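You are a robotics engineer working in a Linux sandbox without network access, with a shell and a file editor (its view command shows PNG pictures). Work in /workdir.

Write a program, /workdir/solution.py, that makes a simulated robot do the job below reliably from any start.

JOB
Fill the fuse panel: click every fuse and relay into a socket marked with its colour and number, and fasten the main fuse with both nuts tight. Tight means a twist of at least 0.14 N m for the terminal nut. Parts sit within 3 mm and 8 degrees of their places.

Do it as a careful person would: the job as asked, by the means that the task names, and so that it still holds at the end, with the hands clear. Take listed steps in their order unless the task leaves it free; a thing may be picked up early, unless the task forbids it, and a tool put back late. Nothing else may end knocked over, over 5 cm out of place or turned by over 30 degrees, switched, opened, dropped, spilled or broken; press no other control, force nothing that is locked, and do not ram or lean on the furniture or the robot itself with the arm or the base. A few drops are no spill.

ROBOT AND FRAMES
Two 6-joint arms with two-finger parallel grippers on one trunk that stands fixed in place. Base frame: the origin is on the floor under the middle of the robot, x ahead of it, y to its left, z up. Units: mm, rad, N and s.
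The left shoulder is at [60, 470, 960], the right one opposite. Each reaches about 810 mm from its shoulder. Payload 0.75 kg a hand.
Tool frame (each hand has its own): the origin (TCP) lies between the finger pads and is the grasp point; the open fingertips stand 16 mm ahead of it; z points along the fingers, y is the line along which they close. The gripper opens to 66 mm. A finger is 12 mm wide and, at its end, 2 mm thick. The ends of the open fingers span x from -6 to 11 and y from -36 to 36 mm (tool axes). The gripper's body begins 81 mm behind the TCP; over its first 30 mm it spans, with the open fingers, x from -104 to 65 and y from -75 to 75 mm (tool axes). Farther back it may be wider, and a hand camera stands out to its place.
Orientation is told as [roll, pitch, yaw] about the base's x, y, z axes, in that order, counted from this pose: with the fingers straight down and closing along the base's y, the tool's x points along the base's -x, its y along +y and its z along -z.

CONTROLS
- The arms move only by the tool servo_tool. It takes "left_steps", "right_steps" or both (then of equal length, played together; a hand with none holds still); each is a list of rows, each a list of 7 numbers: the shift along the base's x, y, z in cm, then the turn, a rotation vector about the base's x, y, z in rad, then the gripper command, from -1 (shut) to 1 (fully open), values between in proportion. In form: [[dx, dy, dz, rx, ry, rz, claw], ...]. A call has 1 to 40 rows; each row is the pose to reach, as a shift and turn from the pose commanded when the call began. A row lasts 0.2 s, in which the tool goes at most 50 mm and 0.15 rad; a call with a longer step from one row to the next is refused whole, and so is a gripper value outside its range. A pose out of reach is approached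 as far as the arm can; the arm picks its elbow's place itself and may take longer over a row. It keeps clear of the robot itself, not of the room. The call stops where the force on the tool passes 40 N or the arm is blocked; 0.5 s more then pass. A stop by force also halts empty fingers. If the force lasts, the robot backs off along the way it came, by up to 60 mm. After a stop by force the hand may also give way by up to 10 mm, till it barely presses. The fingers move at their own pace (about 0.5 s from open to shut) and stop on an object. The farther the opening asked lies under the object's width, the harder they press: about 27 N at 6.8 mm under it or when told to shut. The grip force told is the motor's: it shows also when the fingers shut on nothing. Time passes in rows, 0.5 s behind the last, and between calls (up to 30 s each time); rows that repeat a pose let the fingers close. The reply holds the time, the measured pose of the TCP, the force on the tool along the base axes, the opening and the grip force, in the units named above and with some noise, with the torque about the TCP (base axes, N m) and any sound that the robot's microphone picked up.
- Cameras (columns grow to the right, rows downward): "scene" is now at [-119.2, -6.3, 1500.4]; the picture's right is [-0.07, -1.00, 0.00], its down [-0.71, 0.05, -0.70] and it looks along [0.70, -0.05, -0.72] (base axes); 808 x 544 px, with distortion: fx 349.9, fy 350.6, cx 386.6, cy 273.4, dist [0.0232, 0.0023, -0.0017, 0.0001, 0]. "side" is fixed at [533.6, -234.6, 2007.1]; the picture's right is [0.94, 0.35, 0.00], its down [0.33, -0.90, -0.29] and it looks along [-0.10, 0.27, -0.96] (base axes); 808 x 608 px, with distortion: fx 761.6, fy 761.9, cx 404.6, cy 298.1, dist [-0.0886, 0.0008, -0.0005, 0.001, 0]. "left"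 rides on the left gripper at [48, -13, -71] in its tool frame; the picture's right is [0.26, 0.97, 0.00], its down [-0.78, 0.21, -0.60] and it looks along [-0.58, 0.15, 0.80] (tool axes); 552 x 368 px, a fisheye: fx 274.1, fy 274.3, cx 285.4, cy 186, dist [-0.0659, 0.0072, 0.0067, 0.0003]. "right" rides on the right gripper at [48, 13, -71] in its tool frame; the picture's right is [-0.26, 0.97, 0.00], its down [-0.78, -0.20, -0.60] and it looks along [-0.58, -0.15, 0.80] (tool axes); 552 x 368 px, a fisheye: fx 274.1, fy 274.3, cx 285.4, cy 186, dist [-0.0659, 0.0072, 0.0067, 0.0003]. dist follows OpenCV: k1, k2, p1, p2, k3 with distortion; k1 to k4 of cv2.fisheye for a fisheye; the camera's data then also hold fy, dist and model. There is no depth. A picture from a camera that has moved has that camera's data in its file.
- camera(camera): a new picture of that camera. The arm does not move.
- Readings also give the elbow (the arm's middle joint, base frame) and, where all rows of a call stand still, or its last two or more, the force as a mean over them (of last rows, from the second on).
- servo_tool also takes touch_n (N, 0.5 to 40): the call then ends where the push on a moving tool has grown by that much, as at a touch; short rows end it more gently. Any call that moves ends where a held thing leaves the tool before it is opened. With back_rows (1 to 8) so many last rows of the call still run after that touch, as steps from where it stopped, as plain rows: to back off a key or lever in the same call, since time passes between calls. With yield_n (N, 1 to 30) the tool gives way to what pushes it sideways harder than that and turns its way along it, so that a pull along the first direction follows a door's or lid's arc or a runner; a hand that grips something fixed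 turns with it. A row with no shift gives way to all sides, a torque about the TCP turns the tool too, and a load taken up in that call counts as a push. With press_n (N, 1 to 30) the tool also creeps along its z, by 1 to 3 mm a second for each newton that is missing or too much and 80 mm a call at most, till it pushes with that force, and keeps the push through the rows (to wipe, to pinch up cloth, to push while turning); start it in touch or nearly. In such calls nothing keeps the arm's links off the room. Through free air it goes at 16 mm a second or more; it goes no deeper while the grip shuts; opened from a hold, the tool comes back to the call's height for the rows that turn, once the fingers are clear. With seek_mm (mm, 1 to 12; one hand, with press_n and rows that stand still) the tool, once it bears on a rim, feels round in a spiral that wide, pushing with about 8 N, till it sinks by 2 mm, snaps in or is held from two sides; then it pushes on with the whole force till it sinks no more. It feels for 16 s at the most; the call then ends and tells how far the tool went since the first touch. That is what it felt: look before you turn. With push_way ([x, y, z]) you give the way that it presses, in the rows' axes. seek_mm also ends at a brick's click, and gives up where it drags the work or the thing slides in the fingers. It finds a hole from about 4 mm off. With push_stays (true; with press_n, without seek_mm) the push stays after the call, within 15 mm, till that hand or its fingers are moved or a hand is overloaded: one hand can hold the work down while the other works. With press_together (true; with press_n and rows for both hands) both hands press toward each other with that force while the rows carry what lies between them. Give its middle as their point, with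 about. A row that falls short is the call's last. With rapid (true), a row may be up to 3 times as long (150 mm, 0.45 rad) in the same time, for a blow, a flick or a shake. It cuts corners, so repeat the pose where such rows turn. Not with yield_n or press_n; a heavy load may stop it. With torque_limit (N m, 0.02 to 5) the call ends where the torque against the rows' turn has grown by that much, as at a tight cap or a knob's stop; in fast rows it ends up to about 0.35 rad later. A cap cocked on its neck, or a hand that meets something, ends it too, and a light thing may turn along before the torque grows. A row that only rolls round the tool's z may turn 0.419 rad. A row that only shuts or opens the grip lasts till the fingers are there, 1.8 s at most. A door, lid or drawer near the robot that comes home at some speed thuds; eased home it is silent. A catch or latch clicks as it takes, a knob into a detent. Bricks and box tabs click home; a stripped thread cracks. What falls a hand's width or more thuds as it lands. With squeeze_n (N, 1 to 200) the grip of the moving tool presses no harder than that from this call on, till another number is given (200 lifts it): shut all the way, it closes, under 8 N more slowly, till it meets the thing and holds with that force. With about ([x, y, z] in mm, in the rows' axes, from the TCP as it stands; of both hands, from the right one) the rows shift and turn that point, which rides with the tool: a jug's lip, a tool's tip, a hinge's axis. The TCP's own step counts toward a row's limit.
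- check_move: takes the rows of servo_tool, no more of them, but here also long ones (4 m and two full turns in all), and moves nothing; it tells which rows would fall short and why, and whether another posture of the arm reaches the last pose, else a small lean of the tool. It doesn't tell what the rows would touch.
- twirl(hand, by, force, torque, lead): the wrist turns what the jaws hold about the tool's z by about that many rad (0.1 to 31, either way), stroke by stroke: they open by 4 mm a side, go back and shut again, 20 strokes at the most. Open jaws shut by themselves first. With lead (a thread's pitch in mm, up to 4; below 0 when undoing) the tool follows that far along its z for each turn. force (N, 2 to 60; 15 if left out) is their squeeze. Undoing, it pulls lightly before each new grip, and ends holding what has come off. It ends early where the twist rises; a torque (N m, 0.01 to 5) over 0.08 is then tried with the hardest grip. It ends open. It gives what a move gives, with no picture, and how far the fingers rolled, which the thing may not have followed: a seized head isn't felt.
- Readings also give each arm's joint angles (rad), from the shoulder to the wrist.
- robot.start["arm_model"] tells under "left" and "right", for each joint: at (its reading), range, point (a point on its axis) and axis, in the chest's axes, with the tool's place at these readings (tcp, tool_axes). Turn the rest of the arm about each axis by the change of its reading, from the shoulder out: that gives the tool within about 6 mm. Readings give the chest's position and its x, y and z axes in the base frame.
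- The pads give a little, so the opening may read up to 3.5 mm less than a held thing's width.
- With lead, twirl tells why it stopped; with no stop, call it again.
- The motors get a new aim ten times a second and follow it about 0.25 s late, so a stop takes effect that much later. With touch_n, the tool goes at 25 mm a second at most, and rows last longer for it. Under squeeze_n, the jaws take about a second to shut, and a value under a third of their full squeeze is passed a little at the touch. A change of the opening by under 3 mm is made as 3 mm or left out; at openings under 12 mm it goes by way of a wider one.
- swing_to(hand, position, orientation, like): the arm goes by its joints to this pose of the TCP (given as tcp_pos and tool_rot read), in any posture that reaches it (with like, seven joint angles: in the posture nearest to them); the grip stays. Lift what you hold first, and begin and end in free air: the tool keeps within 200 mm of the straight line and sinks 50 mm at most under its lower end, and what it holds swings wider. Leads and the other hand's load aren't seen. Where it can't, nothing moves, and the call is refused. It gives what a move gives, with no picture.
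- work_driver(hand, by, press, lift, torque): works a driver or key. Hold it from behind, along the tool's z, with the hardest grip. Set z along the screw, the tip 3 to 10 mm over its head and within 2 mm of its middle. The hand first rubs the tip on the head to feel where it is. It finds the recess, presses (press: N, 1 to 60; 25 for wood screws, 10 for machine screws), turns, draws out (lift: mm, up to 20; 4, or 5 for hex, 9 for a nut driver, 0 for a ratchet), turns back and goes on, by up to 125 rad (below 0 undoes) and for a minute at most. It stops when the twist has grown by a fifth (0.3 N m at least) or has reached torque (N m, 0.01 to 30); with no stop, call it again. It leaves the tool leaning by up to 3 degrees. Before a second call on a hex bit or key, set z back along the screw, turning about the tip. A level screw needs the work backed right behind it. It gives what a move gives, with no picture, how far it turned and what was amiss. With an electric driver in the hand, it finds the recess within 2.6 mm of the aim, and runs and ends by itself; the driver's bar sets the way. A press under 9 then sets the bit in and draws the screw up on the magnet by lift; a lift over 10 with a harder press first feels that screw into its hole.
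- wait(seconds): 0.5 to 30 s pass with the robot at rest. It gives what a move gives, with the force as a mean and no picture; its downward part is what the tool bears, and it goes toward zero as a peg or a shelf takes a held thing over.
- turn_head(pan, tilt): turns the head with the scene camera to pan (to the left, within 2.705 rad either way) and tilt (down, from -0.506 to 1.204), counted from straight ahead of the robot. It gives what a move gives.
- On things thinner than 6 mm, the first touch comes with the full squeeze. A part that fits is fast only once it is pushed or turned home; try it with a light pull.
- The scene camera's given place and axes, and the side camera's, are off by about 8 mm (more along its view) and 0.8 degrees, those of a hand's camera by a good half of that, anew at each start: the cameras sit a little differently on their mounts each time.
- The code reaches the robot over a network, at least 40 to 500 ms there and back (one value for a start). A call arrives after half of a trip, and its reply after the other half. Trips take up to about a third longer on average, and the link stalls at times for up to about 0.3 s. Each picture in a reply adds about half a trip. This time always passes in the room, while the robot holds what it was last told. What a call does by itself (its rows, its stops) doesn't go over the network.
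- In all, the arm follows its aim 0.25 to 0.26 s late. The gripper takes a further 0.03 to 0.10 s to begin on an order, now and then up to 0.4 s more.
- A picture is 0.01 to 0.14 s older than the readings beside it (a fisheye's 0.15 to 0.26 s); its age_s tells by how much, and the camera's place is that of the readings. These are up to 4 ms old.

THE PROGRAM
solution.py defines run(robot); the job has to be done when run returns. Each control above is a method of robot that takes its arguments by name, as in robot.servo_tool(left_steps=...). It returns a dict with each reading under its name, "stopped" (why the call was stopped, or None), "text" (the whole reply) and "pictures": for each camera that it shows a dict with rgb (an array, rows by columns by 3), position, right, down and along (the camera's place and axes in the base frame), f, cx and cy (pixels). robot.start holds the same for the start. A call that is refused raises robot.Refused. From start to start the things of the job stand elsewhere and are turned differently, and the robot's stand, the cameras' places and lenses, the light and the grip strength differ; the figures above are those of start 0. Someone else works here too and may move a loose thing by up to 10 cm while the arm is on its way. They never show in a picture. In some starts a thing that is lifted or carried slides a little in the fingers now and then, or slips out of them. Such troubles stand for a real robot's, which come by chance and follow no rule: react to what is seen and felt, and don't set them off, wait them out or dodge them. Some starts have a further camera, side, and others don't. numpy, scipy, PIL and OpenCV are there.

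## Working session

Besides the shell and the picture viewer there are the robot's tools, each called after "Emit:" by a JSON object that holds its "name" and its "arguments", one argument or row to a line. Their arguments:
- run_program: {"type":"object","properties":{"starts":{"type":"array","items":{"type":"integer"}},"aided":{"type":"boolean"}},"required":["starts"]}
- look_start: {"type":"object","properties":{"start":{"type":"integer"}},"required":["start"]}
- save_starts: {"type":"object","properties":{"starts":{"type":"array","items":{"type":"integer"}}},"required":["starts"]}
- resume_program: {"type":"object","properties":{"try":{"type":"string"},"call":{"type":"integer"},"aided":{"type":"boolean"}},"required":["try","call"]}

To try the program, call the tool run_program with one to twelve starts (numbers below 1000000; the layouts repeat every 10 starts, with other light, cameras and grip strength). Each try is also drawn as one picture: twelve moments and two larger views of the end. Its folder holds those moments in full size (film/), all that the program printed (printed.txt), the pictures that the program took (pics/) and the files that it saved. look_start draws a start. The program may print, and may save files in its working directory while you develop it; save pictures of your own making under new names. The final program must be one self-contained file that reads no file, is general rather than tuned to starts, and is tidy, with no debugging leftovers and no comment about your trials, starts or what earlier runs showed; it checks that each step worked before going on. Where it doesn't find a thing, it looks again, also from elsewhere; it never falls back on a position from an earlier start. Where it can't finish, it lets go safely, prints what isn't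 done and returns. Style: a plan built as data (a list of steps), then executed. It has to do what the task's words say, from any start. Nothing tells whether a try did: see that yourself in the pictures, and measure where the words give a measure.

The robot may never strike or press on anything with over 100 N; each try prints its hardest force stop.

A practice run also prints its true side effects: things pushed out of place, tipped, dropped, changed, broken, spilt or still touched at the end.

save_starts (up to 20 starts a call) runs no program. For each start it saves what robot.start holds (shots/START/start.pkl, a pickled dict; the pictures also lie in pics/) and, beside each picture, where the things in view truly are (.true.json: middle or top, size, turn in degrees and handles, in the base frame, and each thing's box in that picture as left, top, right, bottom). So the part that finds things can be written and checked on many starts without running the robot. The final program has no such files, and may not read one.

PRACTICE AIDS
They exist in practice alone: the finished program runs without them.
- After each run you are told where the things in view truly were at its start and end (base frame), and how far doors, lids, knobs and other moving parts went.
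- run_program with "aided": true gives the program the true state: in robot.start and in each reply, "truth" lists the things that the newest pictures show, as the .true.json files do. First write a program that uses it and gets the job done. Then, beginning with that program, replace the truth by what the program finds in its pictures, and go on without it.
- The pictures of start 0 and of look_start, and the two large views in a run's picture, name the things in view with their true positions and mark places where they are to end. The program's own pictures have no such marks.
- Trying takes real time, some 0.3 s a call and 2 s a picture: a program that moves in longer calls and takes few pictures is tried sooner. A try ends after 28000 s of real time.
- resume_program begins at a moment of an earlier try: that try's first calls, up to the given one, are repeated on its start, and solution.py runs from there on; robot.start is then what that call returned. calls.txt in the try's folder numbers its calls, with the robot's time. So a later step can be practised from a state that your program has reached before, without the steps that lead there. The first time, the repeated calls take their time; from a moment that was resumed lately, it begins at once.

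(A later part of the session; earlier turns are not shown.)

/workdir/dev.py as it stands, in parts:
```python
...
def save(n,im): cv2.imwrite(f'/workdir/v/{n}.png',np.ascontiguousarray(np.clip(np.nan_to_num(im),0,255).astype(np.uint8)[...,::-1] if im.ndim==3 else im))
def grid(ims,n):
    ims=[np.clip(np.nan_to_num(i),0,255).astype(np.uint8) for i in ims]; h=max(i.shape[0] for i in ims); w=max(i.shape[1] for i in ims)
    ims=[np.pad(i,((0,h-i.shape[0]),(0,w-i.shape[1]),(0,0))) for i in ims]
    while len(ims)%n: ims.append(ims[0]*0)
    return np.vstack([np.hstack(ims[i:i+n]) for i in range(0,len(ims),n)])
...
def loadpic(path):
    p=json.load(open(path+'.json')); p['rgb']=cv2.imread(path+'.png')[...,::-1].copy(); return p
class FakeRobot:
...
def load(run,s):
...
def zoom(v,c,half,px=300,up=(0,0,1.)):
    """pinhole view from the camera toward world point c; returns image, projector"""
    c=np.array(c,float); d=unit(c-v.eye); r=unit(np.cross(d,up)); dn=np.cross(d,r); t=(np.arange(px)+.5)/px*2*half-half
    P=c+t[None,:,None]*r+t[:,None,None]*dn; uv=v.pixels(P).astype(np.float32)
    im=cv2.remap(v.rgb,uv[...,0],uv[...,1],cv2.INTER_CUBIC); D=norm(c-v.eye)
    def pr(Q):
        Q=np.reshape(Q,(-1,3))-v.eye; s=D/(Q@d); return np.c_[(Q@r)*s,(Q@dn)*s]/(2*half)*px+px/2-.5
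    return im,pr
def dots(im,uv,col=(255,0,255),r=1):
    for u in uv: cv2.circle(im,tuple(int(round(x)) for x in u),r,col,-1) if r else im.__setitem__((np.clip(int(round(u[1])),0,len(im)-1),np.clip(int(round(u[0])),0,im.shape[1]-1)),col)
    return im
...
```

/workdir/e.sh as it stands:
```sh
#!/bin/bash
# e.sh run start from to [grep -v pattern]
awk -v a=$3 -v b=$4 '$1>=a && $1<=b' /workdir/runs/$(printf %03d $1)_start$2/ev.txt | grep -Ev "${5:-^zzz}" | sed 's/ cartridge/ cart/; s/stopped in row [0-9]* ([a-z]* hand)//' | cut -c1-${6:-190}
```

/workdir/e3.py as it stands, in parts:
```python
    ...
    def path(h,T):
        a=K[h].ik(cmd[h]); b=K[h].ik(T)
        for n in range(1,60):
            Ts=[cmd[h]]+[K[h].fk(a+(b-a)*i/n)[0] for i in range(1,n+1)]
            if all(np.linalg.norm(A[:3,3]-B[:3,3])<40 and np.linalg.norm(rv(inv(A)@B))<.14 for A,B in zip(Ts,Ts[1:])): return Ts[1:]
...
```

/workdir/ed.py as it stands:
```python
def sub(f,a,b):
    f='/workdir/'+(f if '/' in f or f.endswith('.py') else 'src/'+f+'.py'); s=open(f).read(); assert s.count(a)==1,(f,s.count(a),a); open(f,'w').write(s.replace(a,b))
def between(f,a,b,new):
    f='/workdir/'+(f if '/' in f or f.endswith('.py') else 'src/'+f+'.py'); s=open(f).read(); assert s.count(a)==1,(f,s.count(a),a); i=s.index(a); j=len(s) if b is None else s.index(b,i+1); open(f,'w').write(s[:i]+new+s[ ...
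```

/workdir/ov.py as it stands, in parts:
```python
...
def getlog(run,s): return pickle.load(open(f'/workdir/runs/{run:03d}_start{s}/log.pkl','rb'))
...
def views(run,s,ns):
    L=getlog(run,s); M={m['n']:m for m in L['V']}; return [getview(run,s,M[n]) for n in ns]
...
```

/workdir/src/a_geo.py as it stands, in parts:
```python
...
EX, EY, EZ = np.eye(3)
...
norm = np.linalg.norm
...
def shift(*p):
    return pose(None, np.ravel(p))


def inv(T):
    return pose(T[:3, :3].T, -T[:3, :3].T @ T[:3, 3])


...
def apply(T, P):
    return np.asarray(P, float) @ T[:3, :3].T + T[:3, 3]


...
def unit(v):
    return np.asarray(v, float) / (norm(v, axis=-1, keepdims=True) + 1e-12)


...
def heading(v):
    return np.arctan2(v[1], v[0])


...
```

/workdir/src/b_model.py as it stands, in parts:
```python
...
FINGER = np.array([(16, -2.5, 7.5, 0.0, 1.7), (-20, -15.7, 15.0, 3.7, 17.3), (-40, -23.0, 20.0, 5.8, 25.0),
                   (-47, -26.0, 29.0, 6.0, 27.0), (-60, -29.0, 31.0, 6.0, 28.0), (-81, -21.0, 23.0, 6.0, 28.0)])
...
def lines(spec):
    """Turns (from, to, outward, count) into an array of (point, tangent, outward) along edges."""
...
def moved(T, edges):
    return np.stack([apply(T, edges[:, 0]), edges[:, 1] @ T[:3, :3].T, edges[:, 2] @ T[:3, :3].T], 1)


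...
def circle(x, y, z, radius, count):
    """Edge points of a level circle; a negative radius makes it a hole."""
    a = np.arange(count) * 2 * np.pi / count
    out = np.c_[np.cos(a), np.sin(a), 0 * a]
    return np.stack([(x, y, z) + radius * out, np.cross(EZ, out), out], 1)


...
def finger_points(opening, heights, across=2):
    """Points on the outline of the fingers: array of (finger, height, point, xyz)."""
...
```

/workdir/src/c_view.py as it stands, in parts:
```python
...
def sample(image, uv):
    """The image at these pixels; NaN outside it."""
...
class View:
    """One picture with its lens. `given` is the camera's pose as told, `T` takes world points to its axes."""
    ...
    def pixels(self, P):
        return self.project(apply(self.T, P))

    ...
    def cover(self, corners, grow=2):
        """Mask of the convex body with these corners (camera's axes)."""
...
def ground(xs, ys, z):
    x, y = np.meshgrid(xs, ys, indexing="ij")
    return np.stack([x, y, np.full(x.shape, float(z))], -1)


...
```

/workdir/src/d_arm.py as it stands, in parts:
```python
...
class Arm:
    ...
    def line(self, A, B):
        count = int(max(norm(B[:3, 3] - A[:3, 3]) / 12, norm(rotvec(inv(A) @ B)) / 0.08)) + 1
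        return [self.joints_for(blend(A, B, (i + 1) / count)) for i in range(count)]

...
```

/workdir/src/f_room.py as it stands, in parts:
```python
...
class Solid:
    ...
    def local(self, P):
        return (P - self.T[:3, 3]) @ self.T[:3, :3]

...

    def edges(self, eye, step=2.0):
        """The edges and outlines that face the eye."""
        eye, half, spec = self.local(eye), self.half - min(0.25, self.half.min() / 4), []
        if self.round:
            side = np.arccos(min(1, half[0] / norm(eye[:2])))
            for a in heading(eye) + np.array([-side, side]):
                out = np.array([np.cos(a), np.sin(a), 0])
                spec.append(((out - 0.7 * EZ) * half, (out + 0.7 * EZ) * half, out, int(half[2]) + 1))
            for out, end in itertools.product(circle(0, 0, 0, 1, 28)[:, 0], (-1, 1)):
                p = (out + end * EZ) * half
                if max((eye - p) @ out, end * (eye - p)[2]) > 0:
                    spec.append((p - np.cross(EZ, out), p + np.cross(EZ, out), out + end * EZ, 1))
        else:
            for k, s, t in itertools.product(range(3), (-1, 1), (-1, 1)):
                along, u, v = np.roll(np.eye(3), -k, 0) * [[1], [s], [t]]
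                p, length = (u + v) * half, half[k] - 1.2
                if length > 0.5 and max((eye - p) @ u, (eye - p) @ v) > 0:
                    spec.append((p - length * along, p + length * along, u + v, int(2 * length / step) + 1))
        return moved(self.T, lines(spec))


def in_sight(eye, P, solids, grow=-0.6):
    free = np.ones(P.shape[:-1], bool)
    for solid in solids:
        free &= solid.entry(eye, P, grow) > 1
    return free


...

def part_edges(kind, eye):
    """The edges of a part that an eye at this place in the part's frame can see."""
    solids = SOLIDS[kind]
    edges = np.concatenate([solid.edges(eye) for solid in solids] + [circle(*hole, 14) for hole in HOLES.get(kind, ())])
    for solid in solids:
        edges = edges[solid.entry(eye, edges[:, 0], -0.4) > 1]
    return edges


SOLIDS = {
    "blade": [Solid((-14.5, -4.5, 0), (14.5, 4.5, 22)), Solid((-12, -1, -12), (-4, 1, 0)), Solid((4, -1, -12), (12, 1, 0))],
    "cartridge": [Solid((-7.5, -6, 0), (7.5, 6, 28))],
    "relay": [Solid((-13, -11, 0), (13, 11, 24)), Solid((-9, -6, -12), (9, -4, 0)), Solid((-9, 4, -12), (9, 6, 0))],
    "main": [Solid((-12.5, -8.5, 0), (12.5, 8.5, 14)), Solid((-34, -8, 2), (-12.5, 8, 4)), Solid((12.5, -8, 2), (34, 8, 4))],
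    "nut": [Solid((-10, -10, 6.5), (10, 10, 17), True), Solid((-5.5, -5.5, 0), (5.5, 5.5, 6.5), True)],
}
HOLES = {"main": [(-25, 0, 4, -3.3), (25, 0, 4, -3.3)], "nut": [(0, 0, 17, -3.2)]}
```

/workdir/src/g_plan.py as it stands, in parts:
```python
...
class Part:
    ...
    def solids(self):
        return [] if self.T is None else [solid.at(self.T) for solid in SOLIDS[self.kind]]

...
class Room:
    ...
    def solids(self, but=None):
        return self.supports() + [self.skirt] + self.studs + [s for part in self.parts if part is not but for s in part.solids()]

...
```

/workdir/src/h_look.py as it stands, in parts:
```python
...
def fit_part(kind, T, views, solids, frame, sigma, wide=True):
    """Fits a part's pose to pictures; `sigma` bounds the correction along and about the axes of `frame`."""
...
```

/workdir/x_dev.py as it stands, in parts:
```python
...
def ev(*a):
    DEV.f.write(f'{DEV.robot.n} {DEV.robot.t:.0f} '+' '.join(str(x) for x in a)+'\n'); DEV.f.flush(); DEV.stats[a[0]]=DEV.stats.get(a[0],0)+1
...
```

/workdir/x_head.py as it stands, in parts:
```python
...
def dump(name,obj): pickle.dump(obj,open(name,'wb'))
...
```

```bash
cd /workdir && ./e.sh 14 20 415 470 "^zzz" 170 | head -30; echo; ./e.sh 14 28 422 480 "^zzz" 170 | head -30; echo;  ./e.sh 14 29 454 500 "^zzz" 170 | head -30
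```

```text
415 1182 STEP click a relay into socket 14
415 1182 pick black relay right 22 -80,-258,1 lean30h az173 sl60 -> -16,-75,12 lean30h az-120 
418 1195 track black relay 57/78 3.7,1.2,-0.7 0.6,0.0,1.2 panel 60/63 -0.2,0.0,0.3
420 1197 track black relay 39/66 0.0,-0.2,-0.5 0.3,-0.2,-1.0 panel 34/34 -0.2,0.0,0.5
422 1201 grip op 20.8 F 33.1 -74.6,-254.9,-0.7
424 1203 gauge black relay 30/38 32/34 n2 -0.7,-1.4,-2.3 2.3,-0.0,0.7 op 20.8 panel 49/52 -0.4,0.3,0.4
424 1203 put black relay -16,-75,12 lean30h az-125
428 1216 gauge black relay 25/34 37/50 n2 -1.3,-0.2,-0.9 0.5,-7.9,2.0 op 20.8 panel 196/207 -0.3,0.2,0.3
429 1219 release black relay -14.4,-72.0,13.2 0.2,-0.1,60.0 F 9.5,9.6,-0.8
431 1223 pick black relay left 26 -14,-72,24 lean33h az150 sl49 -> 59,85,-3 lean33h az90 last
434 1235 TRACKFAIL black relay 34/72 0.3,-0.9,-0.1 -0.1,0.2,4.8 panel 155/162 0.1,-0.1,-0.2
434 1235 undetected black relay 
434 1235 FIND black relay -14,-72,24
439 1252 track pink cart 40/45 3.4,0.2,-0.0 -0.0,0.0,-0.8 panel 254/286 0.1,0.2,0.2
439 1252 track red cart 28/45 2.5,1.0,-0.4 -0.0,0.1,-1.5 panel 287/319 -0.1,-0.1,0.1
439 1252 detect black relay 0.79 -5,-127,-6 0.00,-0.00,1.00
439 1252 stock 2 ['5,215', '6,-219'] []
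439 1252 found -5,-127,-6 0.00,-0.00,1.00 True
439 1252 pick black relay right 26 -5,-127,-6 lean45l az-91 sl42 -> -16,-45,12 lean45l az-165 
441 1259 TRACKFAIL black relay 15/97 -2.7,-2.8,-1.0 0.0,0.1,-5.8 panel 86/170 -0.9,-0.3,-0.3
441 1259 undetected black relay 
441 1259 FIND black relay -5,-127,-6
447 1272 track brass nut 60/67 3.5,0.0,0.0 0.0,0.0,-0.0 panel 128/148 -0.4,0.3,0.1
447 1272 undetected black relay 
447 1272 undetected black relay 0.51
447 1272 stock 3 ['5,215', '3,-218'] ['black relay']
464 1307 undetected black relay 0.62,0.52
464 1307 undetected black relay 0.62,0.52
464 1307 stock 8 ['5,215', '4,-217'] ['black relay']

422 1194 STEP click a relay into socket 14
422 1194 pick black relay right 22 9,-207,2 lean30h az-178 sl69 -> -16,-105,12 lean30h az-105 
425 1205 track black relay 76/78 -0.2,0.3,-0.8 0.4,-0.1,-1.2 panel 61/66 0.0,0.6,0.3
427 1207 track black relay 78/78 -0.1,0.3,-0.5 0.3,-0.0,0.1 panel 53/54 -0.1,-0.2,-0.4
429 1212 grip op 20.9 F 32.1 7.6,-204.9,3.0
431 1214 gauge black relay 36/40 21/39 n2 -0.1,-0.7,-0.6 1.0,0.0,0.4 op 20.9 panel 63/66 0.1,-0.3,-0.1
431 1214 put black relay -16,-105,12 lean30h az-107
435 1227 gauge black relay 25/27 25/27 n2 -0.1,0.5,0.2 0.1,-0.0,0.3 op 20.9 panel 103/103 -0.4,0.3,0.1
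436 1230 release black relay -16.8,-104.3,11.6 -0.3,-0.3,75.2 F 1.9,3.2,3.5
438 1233 pick black relay left 26 -17,-104,24 lean18h az165 sl42 -> 59,85,-3 lean18h az90 last
441 1244 TRACKFAIL black relay 24/78 -0.6,0.1,-0.2 0.0,0.1,-0.8 panel 144/157 0.4,-0.1,-0.9
441 1244 undetected black relay 0.70
441 1244 FIND black relay -17,-104,24
446 1262 track pink cart 35/43 -0.6,-0.3,-0.1 0.1,-0.1,-1.7 panel 251/280 -0.2,0.3,0.2
446 1262 detect black relay 0.73,0.54,0.53 -59,-153,-5 -0.09,0.40,0.91
446 1262 stock 2 ['2,212', '31,-208'] []
446 1262 found -59,-153,-5 -0.09,0.40,0.91 False
446 1262 pick black relay left 26 -59,-153,-5 lean16h az162 sl26 -> 59,85,-3 lean39h az90 last
449 1277 track black relay 50/78 1.6,-0.4,5.6 1.0,-9.2,0.1 
449 1277 pick black relay left 26 -59,-153,1 lean19h az167 sl29 -> 59,85,-3 lean33h az90 last
451 1280 track black relay 55/78 1.0,-1.1,5.1 -3.2,-2.6,0.6 
453 1282 track black relay 60/78 0.1,-0.5,0.6 -4.5,-0.9,0.9 
455 1287 grip op 0.0 F 23.7 -58.1,-152.3,7.1
456 1289 TROUBLE the fingers closed to 0 mm on the black relay
456 1289 BACKOFF op 44.2
458 1292 pick black relay left 26 -59,-153,7 lean17h az139 sl41 -> 59,85,-3 lean24h az90 last
460 1294 TRACKFAIL black relay 20/44 -1.6,0.8,-1.9 -0.4,2.9,-0.1 
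460 1294 undetected black relay 
460 1294 FIND black relay -59,-153,7
467 1314 track pink cart 43/45 -1.3,-0.2,0.3 0.1,-0.0,3.4 panel 38/45 -0.5,0.0,0.6

454 1077 STEP click a relay into socket 14
454 1077 pick black relay left 26 17,-234,-1 lean48l az99 sl10 -> 59,85,-3 lean48l az90 last
456 1083 track black relay 46/61 1.1,-0.5,2.7 -0.2,0.1,-1.1 
458 1084 track black relay 62/74 -0.5,0.8,0.9 -0.1,-0.2,-0.7 
460 1088 grip op 24.9 F 29.0 19.1,-233.4,1.8
462 1090 gauge black relay 52/72 54/73 n2 0.6,-0.1,0.1 0.5,-0.7,1.0 op 24.9 
465 1095 gauge black relay 36/64 52/73 n2 2.7,-0.4,0.8 -0.1,12.5,0.2 op 24.9 panel 153/159 0.2,0.4,0.8
468 1117 press black relay lean62l az92 -1.3,-0.4,12.1 0.1,0.0,-0.1 => -4.3,-0.1,9.6 -2.3,-0.5,0.7  F -5,-1,11 
468 1117 LIFTOFF black relay
470 1119 gauge black relay 53/78 52/77 n2 -0.3,0.2,0.8 0.5,0.2,-0.0 op 24.9 panel 136/145 -0.4,-0.1,-0.8
473 1121 gauge black relay 51/77 50/77 n2 -0.1,-0.1,0.1 0.0,-0.0,-0.0 op 24.9 panel 153/158 -0.2,0.3,0.4
476 1142 press black relay lean62l az92 -0.2,0.3,12.2 0.1,-0.1,-0.6 => -2.7,-1.8,8.6 -1.9,-1.4,0.0  F -7,0,12 
478 1160 press black relay lean64l az92 -2.7,-1.8,8.6 -1.9,-1.4,0.0 => -3.5,-2.8,7.9 -4.3,-2.9,-1.0  F -6,-1,13 
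480 1179 press black relay lean67l az94 -3.5,-2.8,7.9 -4.3,-2.9,-1.0 => -4.0,-4.7,7.0 -6.6,-5.0,0.1  F 4,-2,9 
480 1179 LIFTOFF black relay
482 1181 gauge black relay 61/76 61/76 n2 -1.3,0.4,3.1 -1.2,0.3,-1.4 op 24.9 panel 153/155 -0.1,0.4,-0.4
485 1183 gauge black relay 43/60 46/60 n2 0.1,-0.1,-0.1 0.1,0.1,0.1 op 24.9 panel 156/157 -0.2,0.4,0.4
488 1204 press black relay lean62l az91 -0.9,0.4,12.7 0.2,0.1,-0.4 => 1.4,-0.9,4.7 -1.7,-1.5,-0.2  F 10,3,7 
490 1223 press black relay lean63l az93 1.4,-0.9,4.7 -1.7,-1.5,-0.2 => 3.7,-0.8,4.9 -3.0,-3.0,1.2  F 9,3,7 
492 1241 press black relay lean65l az91 3.7,-0.8,4.9 -3.0,-3.0,1.2 => -1.6,-0.8,4.9 -4.7,-4.3,-1.9  F -2,1,9 
492 1241 LIFTOFF black relay
494 1243 gauge black relay 52/62 51/62 n2 0.1,0.2,-0.5 -0.1,0.8,-1.2 op 24.9 panel 141/144 0.1,0.2,-0.2
494 1243 put black relay -44,229,0 lean29h az90
497 1252 gauge black relay 42/62 41/62 n2 0.1,-0.2,-0.2 0.1,0.0,0.2 op 24.9 
499 1255 release black relay -41.3,228.4,2.1 -90.1,-0.7,-0.6 F -0.7,0.2,7.2
```

```bash
cd /workdir && cat > t38.py <<'E'
from ov import *
ims=[]
for a in sys.argv[2:]:
    s,n=map(int,a.split(':')); v=views(int(sys.argv[1]),s,[n])[0]; v.n=a
    kind,T,g,m=v.meta['fits'][0]; c=apply(T,(0,0,5)); im,pr=zoom(v,c,34,330,up=-v.T[1,:3]); im=255*(np.clip(im,0,255)/255)**.6
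    raw=im.copy(); e=part_edges(kind,apply(inv(T),v.eye)); dots(im,pr(apply(T,e[:,0])),r=1); cv2.putText(im,a,(5,20),0,.7,(255,255,255),2); ims.append(np.vstack([raw,im]))
save('o',grid(ims,len(ims)))
E
python t38.py 14 20:428 20:434 28:435 28:441
```

```text
(no output)
```

View /workdir/v/o.png

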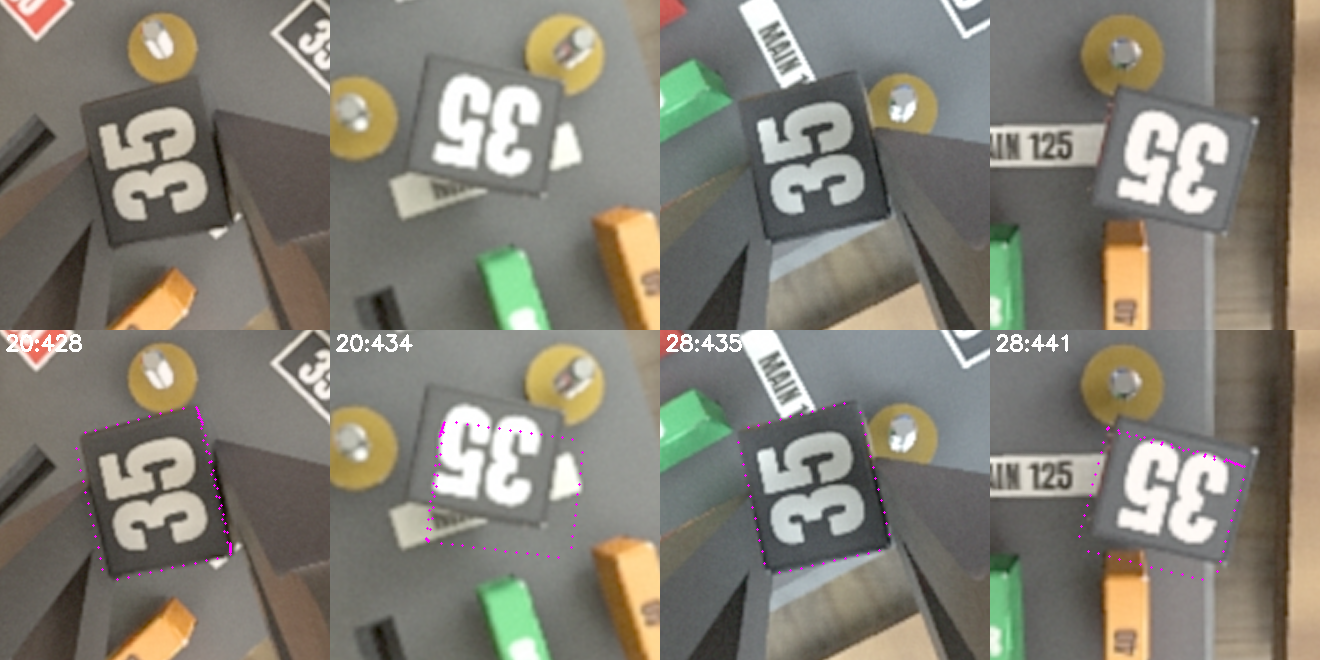

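```bash
cd /workdir && cat > t39.py <<'E'
from ov import *
run,s,a,b=map(int,sys.argv[1:5]); L=getlog(run,s)
for c in L['log']:
    if a<=c['n']<=b:
        r=c['r']; h='left' if 'left_steps' in c['args'] or c['args'].get('camera')=='left' or c['args'].get('hand')=='left' else 'right'
        st=c['args'].get(h+'_steps')
        print(c['n'],c['name'],h,r.get('t'),r.get(h+'_tcp_pos'),r.get(h+'_tool_rot'),'F',r.get(h+'_contact_force'),'op',r.get(h+'_opening'),'' if st is None else ('rows %d'%len(st),np.round(np.array(st[-1])*(10,10,10,1,1,1,1),2)),r.get('heard') or '')
E
python t39.py 14 28 433 441; python t39.py 14 29 661 668; python t38.py 14 29:662 29:668 29:670 29:674
```

```text
433 servo_tool right 1225.4 [460.2, 12.5, 892.1] [-0.031, 0.511, -1.887] F [1.5, 1.8, 2.7] op 20.9 ('rows 3', array([ -2.14,   1.27, -21.28,   0.03,   0.09,  -0.13,  -1.  ])) 
434 servo_tool right 1227.0 [460.6, 12.4, 879.7] [-0.035, 0.513, -1.888] F [2.0, 1.8, 3.0] op 20.9 ('rows 3', array([  0.1 ,   0.1 , -12.08,  -0.  ,   0.  ,  -0.  ,  -1.  ])) 
435 camera right None None None F None op None  
436 servo_tool right 1229.6 [461.1, 11.2, 867.9] [-0.026, 0.508, -1.878] F [1.9, 3.2, 3.5] op 20.9 ('rows 4', array([ -2.15,   1.28, -11.52,  -0.01,  -0.01,   0.01,  -1.  ])) 
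437 servo_tool right 1231.3 [460.8, 11.2, 866.4] [-0.026, 0.506, -1.876] F [3.9, 2.7, 2.0] op 39.8 ('rows 2', array([0.  , 0.  , 0.  , 0.  , 0.  , 0.  , 0.21])) 
438 servo_tool right 1233.3 [461.1, 9.1, 891.2] [-0.021, 0.497, -1.878] F [0.5, -0.9, -5.2] op 39.8 ('rows 5', array([ 2.76,  1.9 , 48.18,  0.03, -0.02, -0.01,  0.21])) 
439 servo_tool right 1237.8 [376.1, -494.7, 1021.0] [0.007, 0.014, -0.051] F [7.1, 0.0, 2.0] op 66.0 ('rows 17', array([ -90.51, -513.72,  103.11,   -0.52,   -0.37,    1.76,    1.  ])) 
440 servo_tool left 1244.4 [455.4, 27.2, 901.4] [0.012, 0.321, 2.901] F [-7.4, 9.8, -0.6] op 55.9 ('rows 28', array([  76.04, -477.81, -115.23,   -0.54,    0.1 ,    2.83,    0.7 ])) 
441 camera left None None None F None op None  
661 servo_tool right 1666.5 [457.7, 20.2, 864.4] [0.049, 0.537, -1.758] F [2.3, 2.1, 2.4] op 10.9 ('rows 2', array([ -4.58,   3.72, -11.98,  -0.  ,  -0.  ,   0.01,  -1.  ])) 
662 camera right None None None F None op None  
663 servo_tool right 1668.3 [457.6, 20.6, 854.4] [0.047, 0.538, -1.754] F [2.1, 3.6, 4.1] op 10.9 ('rows 4', array([  4.59,  -4.36, -11.26,  -0.01,   0.01,  -0.01,  -1.  ])) 
664 servo_tool right 1669.6 [457.6, 19.3, 852.2] [0.044, 0.535, -1.758] F [-0.6, -1.7, 3.7] op 25.9 ('rows 2', array([ 0.  ,  0.  ,  0.  ,  0.  ,  0.  ,  0.  , -0.21])) 
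665 servo_tool right 1671.3 [458.0, 19.1, 876.1] [0.037, 0.529, -1.765] F [0.1, -1.0, -4.8] op 25.9 ('rows 5', array([ 2.5 ,  4.19, 48.74,  0.03, -0.02, -0.01, -0.21])) 
666 servo_tool right 1675.4 [377.9, -504.9, 1017.5] [-0.03, 0.012, 0.036] F [7.3, 0.1, 1.9] op 65.9 ('rows 17', array([ -86.81, -530.77,  114.68,   -0.59,   -0.36,    1.76,    1.  ])) 
667 servo_tool left 1681.8 [453.4, 30.9, 895.8] [0.087, 0.283, 2.983] F [-8.7, 11.5, -0.8] op 44.9 ('rows 28', array([  66.98, -462.91, -125.76,   -0.52,    0.25,    2.84,    0.36])) 
668 camera left None None None F None op None  
```

View /workdir/v/o.png

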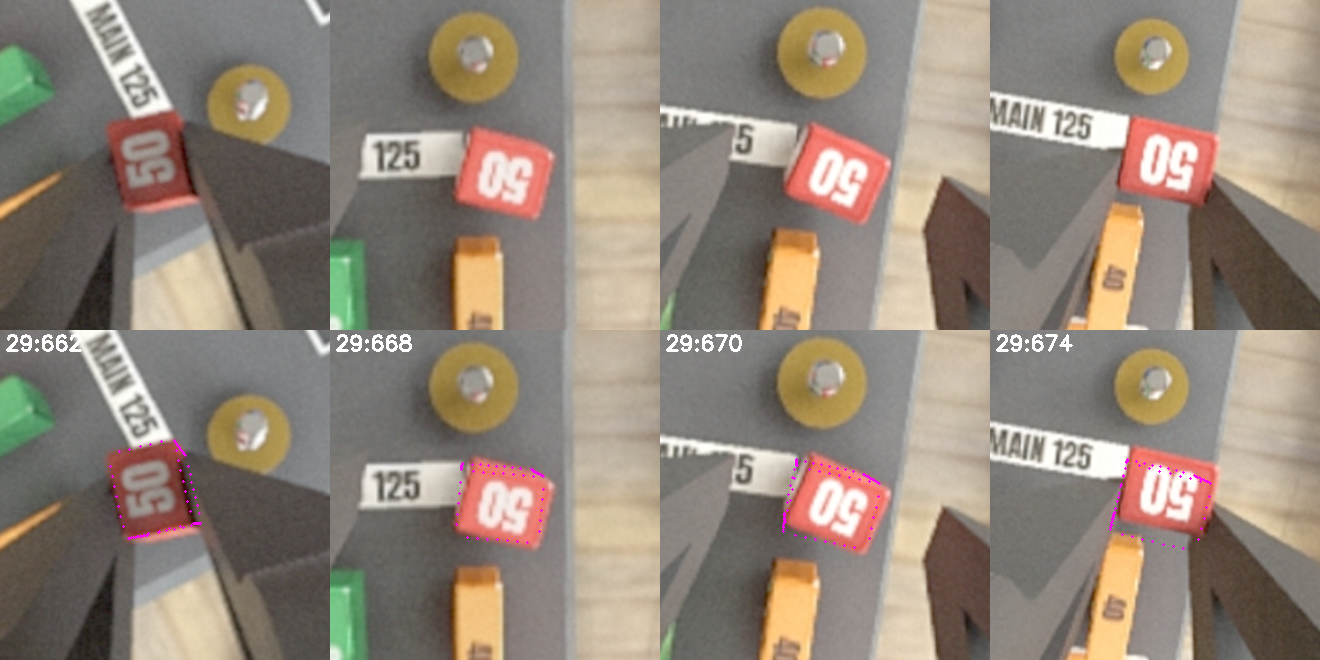

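```bash
cd /workdir && cat > bench.py <<'E'
from ov import *
def pics_of(run,s):
    d=f'/workdir/runs/{run:03d}_start{s}/pics/'
    calls=[int(l.split()[0]) for l in open(d+'../calls.txt') if 'camera' in l]; pics=sorted((f[:-4] for f in glob.glob(d+'*.png') if not os.path.basename(f).startswith('000_') and re.match(r'\d+_(left|right|scene|side)\.png',os.path.basename(f))),key=lambda f:int(os.path.basename(f).split('_')[0]))
    return dict(zip(calls[::-1],pics[::-1]))
def build(runs):
    C=[]
    for run,s in runs:
        L=getlog(run,s); M={m['n']:m for m in L['V']}; P=pics_of(run,s); pressed=k=0; width=None; fresh=True
        for l in open(f'/workdir/runs/{run:03d}_start{s}/ev.txt'):
            e=l.split()
            if len(e)<3 or not e[0].isdigit(): continue
            n=int(e[0])
            if e[2]=='grip': pressed=k=0
            if e[2]=='press': pressed+=1
            if e[2]=='pick': width=float(e[6])
            if e[2] in('gauge','track','TRACKFAIL') and n in M and M[n]['fits'] and 'parts' in M[n]:
                m=M[n]; kind={'cart':'cartridge'}.get(e[4],e[4]); f=m['fits'][0]
                if f[0]!=kind or (e[2]!='gauge' and len(m['fits'])==0): continue
                same=[i for i,p in enumerate(m['parts']) if p[:2]==(kind,e[3])]
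                if not same: continue
                i=min(same,key=lambda i:norm(m['parts'][i][2][:3,3]-f[1][:3,3]))
                if norm(m['parts'][i][2][:3,3]-f[1][:3,3])>15: continue
                k+=e[2]=='gauge'
                C.append(dict(run=run,s=s,n=n,type='held' if e[2]=='gauge' else 'rest',kind=kind,colour=e[3],T=m['parts'][i][2],others=[p for j,p in enumerate(m['parts']) if j!=i],pic=P[n],m={a:m[a] for a in('q','opening','neutral','T','tool','h','mount','fits')},pressed=pressed,k=k,width=width,fail=e[2]=='TRACKFAIL'))
    return C
def cview(c):
    m=c['m']; v=View(loadpic(c['pic'])); v.bare=v.hidden.copy(); v.q,v.opening,v.neutral,v.T,v.tool,v.h,v.mount,v.meta=m['q'],m['opening'],m['neutral'],m['T'],m['tool'],m['h'],m['mount'],m; v.n=f"{c['s']}:{c['n']}"
    for finger in apply(inv(v.mount), finger_points(v.opening, FINGER[:, 0])[:, :, :4]):
        for a, b in zip(finger, finger[1:]): v.hidden |= v.cover(np.r_[a, b])
    return v
def csolids(c):
    r=Room(); r.parts=[Part(*p) for p in c['others']]; return r.solids()
def cases(): return pickle.load(open('/workdir/bench.pkl','rb'))
if __name__=='__main__':
    import collections
    C=build([(13,s) for s in(1,2,4)]+[(14,s) for s in(20,24,25,26,27,28,29)]); pickle.dump(C,open('bench.pkl','wb'))
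    print(len(C),sorted(collections.Counter((c['type'],c['kind'],c['colour']) for c in C).items()))
E
python bench.py
```

```text
1378 [(('held', 'blade', 'blue'), 45), (('held', 'blade', 'green'), 66), (('held', 'blade', 'orange'), 83), (('held', 'blade', 'red'), 36), (('held', 'blade', 'yellow'), 109), (('held', 'cartridge', 'green'), 36), (('held', 'cartridge', 'pink'), 105), (('held', 'cartridge', 'red'), 44), (('held', 'cartridge', 'yellow'), 40), (('held', 'main', 'black'), 6), (('held', 'nut', 'brass'), 27), (('held', 'relay', 'black'), 108), (('held', 'relay', 'blue'), 12), (('held', 'relay', 'white'), 24), (('rest', 'blade', 'blue'), 32), (('rest', 'blade', 'green'), 63), (('rest', 'blade', 'orange'), 88), (('rest', 'blade', 'red'), 40), (('rest', 'blade', 'yellow'), 77), (('rest', 'cartridge', 'green'), 11), (('rest', 'cartridge', 'pink'), 90), (('rest', 'cartridge', 'red'), 42), (('rest', 'cartridge', 'yellow'), 38), (('rest', 'main', 'black'), 13), (('rest', 'nut', 'brass'), 14), (('rest', 'relay', 'black'), 91), (('rest', 'relay', 'blue'), 12), (('rest', 'relay', 'white'), 26)]
```

```bash
cd /workdir && cat > t40.py <<'E'
from bench import *
import collections
C=cases(); G=collections.defaultdict(list)
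for c in C:
    if c['type']=='held' and not c['pressed']: G[c['kind'],c['colour']].append(c)
rng=np.random.default_rng(int(sys.argv[1])); ims=[]
for key in sorted(G):
    if key[0] in('nut','main') : continue
    for c in rng.choice(G[key],3,replace=False):
        v=cview(c); im,pr=zoom(v,apply(c['T'],(0,0,10)),27,170,up=-v.T[1,:3]); cv2.putText(im,v.n,(2,12),0,.4,(255,255,255),1); ims.append(im)
save('o',grid(ims,9))
E
python t40.py 0
```

```text
(no output)
```

View /workdir/v/o.png

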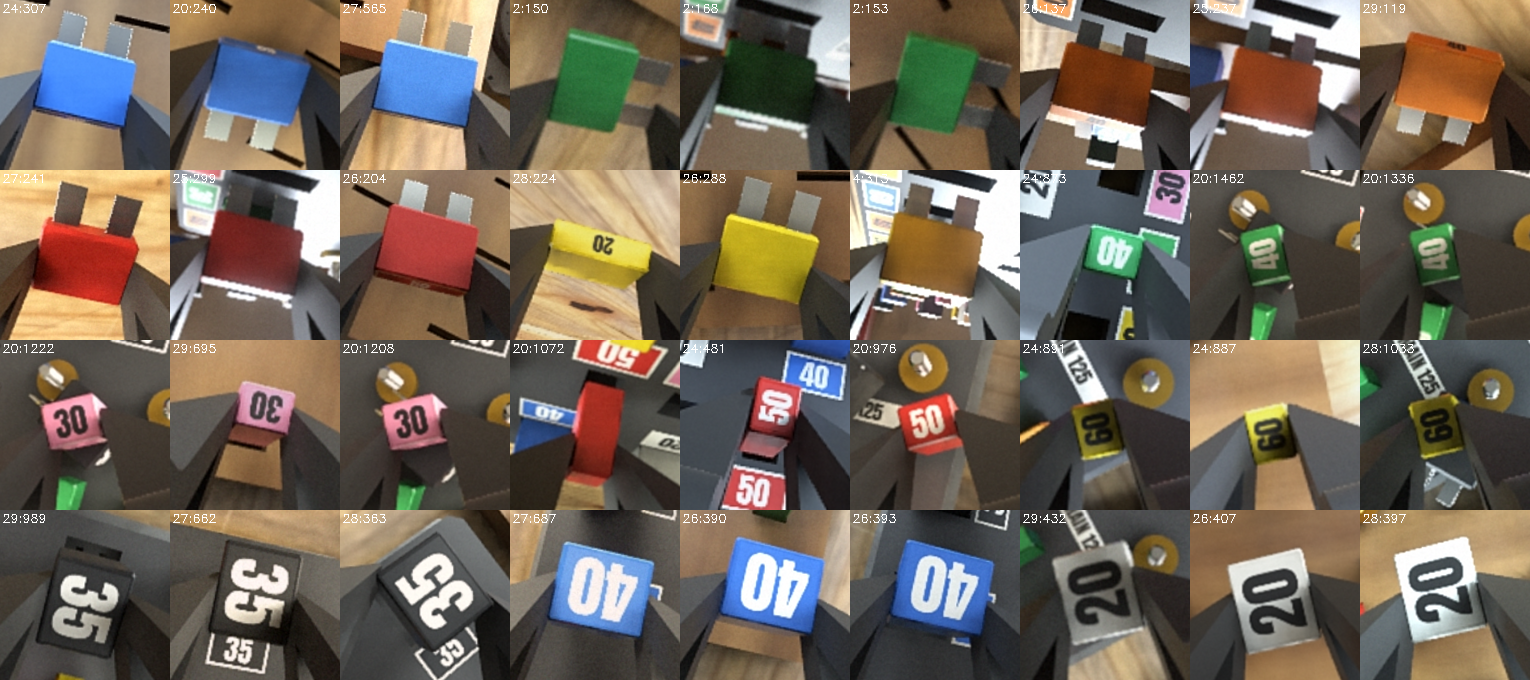

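```bash
cd /workdir && cat > t41.py <<'E'
from bench import *
import collections
C=cases(); G=collections.defaultdict(list)
for c in C:
    f=c['m']['fits'][0]
    if c['type']=='rest' and c['kind'] in('relay','cartridge') and f[2]>.88*f[3] and f[3]>30 and f[1][2,2]>.98: G[c['kind'],c['colour']].append(c)
ims=[]
for key in sorted(G):
    top=SOLIDS[key[0]][0].half[2]*2; h=16 if key[0]=='relay' else 10; t=np.linspace(-h,h,321); acc=[]
    for c in G[key][:14]:
        v=cview(c); T=c['m']['fits'][0][1]; P=ground(t,-t,top).transpose(1,0,2); im=sample(v.rgb,v.pixels(apply(T,P)))/v.neutral*60
        if acc and np.nansum((im-im.mean())*(acc[0]-acc[0].mean()))<np.nansum((im[::-1,::-1]-im.mean())*(acc[0]-acc[0].mean())): im=im[::-1,::-1]
        acc.append(im)
    im=np.ascontiguousarray(np.mean(acc,0)); 
    for m in range(-h,h+1):
        k=int(round((m+h)/(2*h)*320)); L=12 if m%5==0 else 5; cv2.line(im,(k,0),(k,L),(255,0,255),1); cv2.line(im,(0,k),(L,k),(255,0,255),1)
    g=im.mean(2); a,b=SOLIDS[key[0]][0].half[:2]-1.2; inside=(np.abs(t)[None]<a)&(np.abs(t)[:,None]<b); lo,hi=np.percentile(g[inside],(8,92)); body=np.median(g[inside&((np.abs(t)[None]>a-.6)|(np.abs(t)[:,None]>b-.6))])
    ink=inside&((g>(lo+hi)/2) if body<(lo+hi)/2 else (g<(lo+hi)/2)); r,cc=np.nonzero(ink); print(key,len(acc),'x',t[cc.min()].round(2),t[cc.max()].round(2),'y',t[r.min()].round(2),t[r.max()].round(2))
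    ims.append(im)
save('o',grid(ims,4))
E
python t41.py
```

```text
('cartridge', 'green') 3 x -4.31 4.44 y -4.56 3.88
('cartridge', 'pink') 14 x -4.12 4.12 y -4.12 3.75
('cartridge', 'red') 5 x -4.5 4.12 y -4.25 3.75
('cartridge', 'yellow') 5 x -3.94 4.19 y -3.88 3.75
('relay', 'black') 12 x -8.8 8.6 y -7.8 8.2
('relay', 'blue') 4 x -8.5 9.0 y -7.7 8.1
('relay', 'white') 14 x -8.3 8.4 y -7.6 7.9
```

View /workdir/v/o.png

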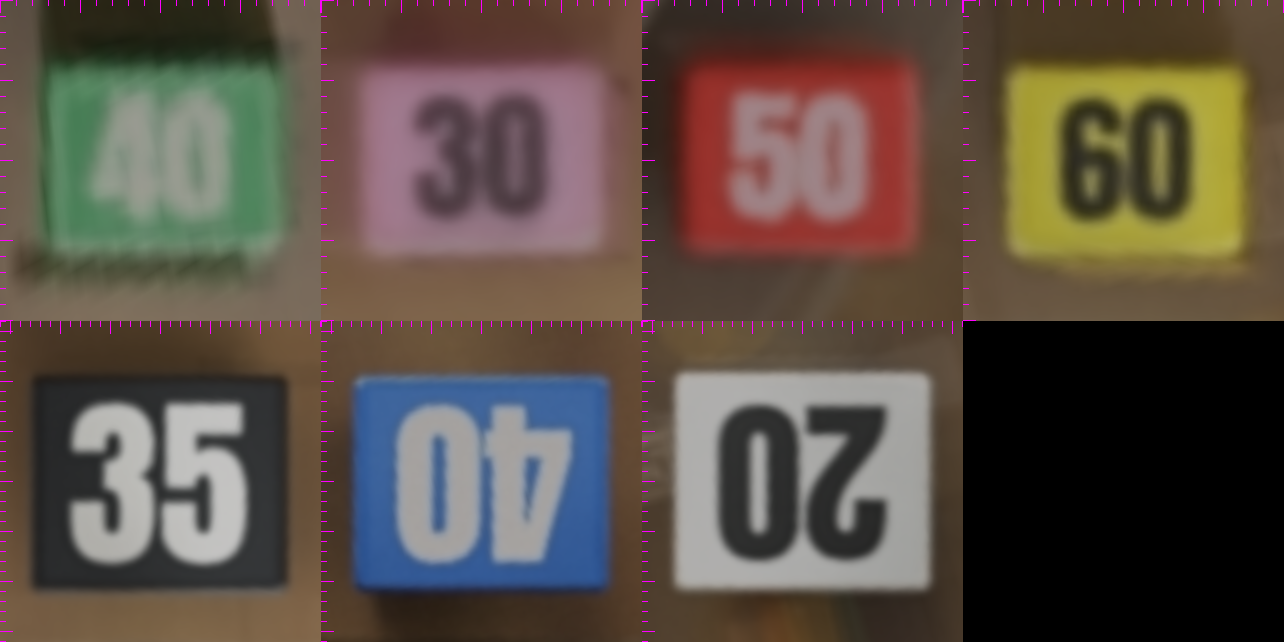

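```bash
cd /workdir && cp -r src src_014 && cat > p1.py <<'E'
from ed import *
between('f_room','    def edges(self, eye, step=2.0):','def in_sight','''    def edges(self, eye, step=2.0):
        """The edges and outlines that face the eye, except those that it cannot tell from a neighbour."""
        eye, half, spec = self.local(eye), self.half - min(0.25, self.half.min() / 4), []
        if self.round:
            side = np.arccos(min(1, half[0] / norm(eye[:2])))
            for a in heading(eye) + np.array([-side, side]):
                out = np.array([np.cos(a), np.sin(a), 0])
                count = int(half[2] * norm(unit(eye)[:2]) + 0.5)
                spec.append(((out - 0.7 * EZ) * half, (out + 0.7 * EZ) * half, out, count))
            for out, end in itertools.product(circle(0, 0, 0, 1, 28)[:, 0], (-1, 1)):
                p = (out + end * EZ) * half
                wall, lid = unit(eye - p) @ out * half[2], unit(eye - p)[2] * end * half[0]
                if max(wall, lid) > 0 and not 0 < min(wall, lid) < 0.7:
                    spec.append((p - np.cross(EZ, out), p + np.cross(EZ, out), out + end * EZ, 1))
        else:
            for k, s, t in itertools.product(range(3), (-1, 1), (-1, 1)):
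                along, u, v = np.roll(np.eye(3), -k, 0) * [[1], [s], [t]]
                p, length = (u + v) * half, half[k] - 1.2
                sight = unit(eye - p)
                widths = 2 * sight @ u * abs(v @ half), 2 * sight @ v * abs(u @ half)
                if length > 0.5 and max(widths) > 0 and not 0 < min(widths) < 1.4:
                    count = int(2 * length * norm(np.cross(sight, along)) / step + 0.7)
                    spec.append((p - length * along, p + length * along, u + v, count))
        return moved(self.T, lines(spec))


''')
between('f_room','def part_edges','SOLIDS = {','''def numerals(length, width, z):
    """Edge points that most pairs of digits have on the box round them; outward is into the ink."""
    spec = []
    for s, t in itertools.product((-1, 1), (-1, 1)):
        x, y = s * length / 2, t * width / 2
        spec += [((0.28 * x, y, z), (0.68 * x, y, z), (0, -t, 0), 3), ((x, 0.2 * y, z), (x, 0.65 * y, z), (-s, 0, 0), 2)]
    return lines(spec)


def part_edges(kind, eye):
    """The edges of a part that an eye at this place in the part's frame can see."""
    edges = [solid.edges(eye) for solid in SOLIDS[kind]]
    if kind in MARKS and unit(eye - MARKS[kind][0, 0])[2] > 0.35:
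        edges.append(MARKS[kind])
    edges = np.concatenate(edges)
    return edges[in_sight(eye, edges[:, 0], SOLIDS[kind], -0.4)]


''')
between('f_room','HOLES = {',None,'''# What shows on the top of a part: its number, or its holes.
MARKS = {"cartridge": numerals(8.3, 7.7, 28), "relay": numerals(17.2, 15.7, 24), "nut": circle(0, 0, 17, -3.2, 14),
         "main": np.concatenate([circle(x, 0, 4, -3.3, 14) for x in (-25, 25)])}


''')
E
python p1.py && cat > t42.py <<'E'
from bench import *
import collections
C=[c for c in cases() if c['type']==sys.argv[1] and c['kind'] in sys.argv[2].split(',')]
rng=np.random.default_rng(0); R=[]
seen=collections.Counter(); D=[]
for c in C:
    key=(c['run'],c['s'],c['kind'],c['colour']); seen[key]+=1
    if seen[key]<=8: D.append(c)
t=time.time()
for c in D:
    v=cview(c); sol=csolids(c); mid=apply(c['T'],SOLIDS[c['kind']][0].T[:3,3]); out=[]
    for k in range(4):
        d=rng.normal(size=2)*2 if k else np.zeros(2); T0=shift(*d,0)@c['T']
        T,f=fit_part(c['kind'],T0,[v],sol,shift(mid),(3,3,1,.005,.005,.08)); out.append((T,f))
    best=max(out,key=lambda o:o[1].good); ray=unit(mid-v.eye)
    dev=[norm(np.cross(apply(T,SOLIDS[c['kind']][0].T[:3,3])-apply(best[0],SOLIDS[c['kind']][0].T[:3,3]),ray)) for T,f in out]
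    R.append((c,best[0],best[1].good,best[1].seen,sum(d>.8 for d in dev),[f.support for (T,f),d in zip(out,dev) if d>.8]))
print(len(R),'t/fit',(time.time()-t)/len(R)/4)
for key in sorted({(r[0]['kind'],r[0]['colour']) for r in R}):
    X=[r for r in R if (r[0]['kind'],r[0]['colour'])==key]; s=[r[2]/max(r[3],1) for r in X]
    print(key,len(X),'support pct',np.percentile(s,(5,25,50,75)).round(2),'good',np.percentile([r[2] for r in X],(5,50)),'miss',sum(r[4] for r in X),'false sup',np.round(sorted(sum((r[5] for r in X),[]))[-4:],2))
R.sort(key=lambda r:r[2]/max(r[3],1)-.1*r[4]); ims=[]
for c,T,g,n,m,_ in R[:int(sys.argv[3])]:
    v=cview(c); im,pr=zoom(v,apply(T,(0,0,12)),27,230,up=-v.T[1,:3]); im=255*(np.clip(im,0,255)/255)**.7; dots(im,pr(apply(T,part_edges(c['kind'],apply(inv(T),v.eye))[:,0])),r=1); cv2.putText(im,f'{v.n} {g}/{n} m{m}',(2,12),0,.45,(255,255,255),1); ims.append(im)
save('o',grid(ims,6))
E
python t42.py rest relay,cartridge 24
```

```text
200 t/fit 0.04675844848155975
('cartridge', 'green') 11 support pct [0.58 0.67 0.78 0.8 ] good [34.5 42. ] miss 0 false sup []
('cartridge', 'pink') 40 support pct [0.55 0.71 0.81 0.91] good [15.9 45.5] miss 5 false sup [0.11 0.24 0.27 0.78]
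('cartridge', 'red') 28 support pct [0.39 0.73 0.87 0.94] good [20.35 45.5 ] miss 12 false sup [0.54 0.57 0.59 0.79]
('cartridge', 'yellow') 29 support pct [0.55 0.81 0.89 1.  ] good [37. 44.] miss 1 false sup [0.34]
('relay', 'black') 54 support pct [0.28 0.67 0.77 0.87] good [17.65 56.  ] miss 17 false sup [0.35 0.38 0.42 0.44]
('relay', 'blue') 12 support pct [0.75 0.83 0.85 0.89] good [54.1 60. ] miss 0 false sup []
('relay', 'white') 26 support pct [0.85 0.92 0.95 0.97] good [58.25 63.  ] miss 0 false sup []
```

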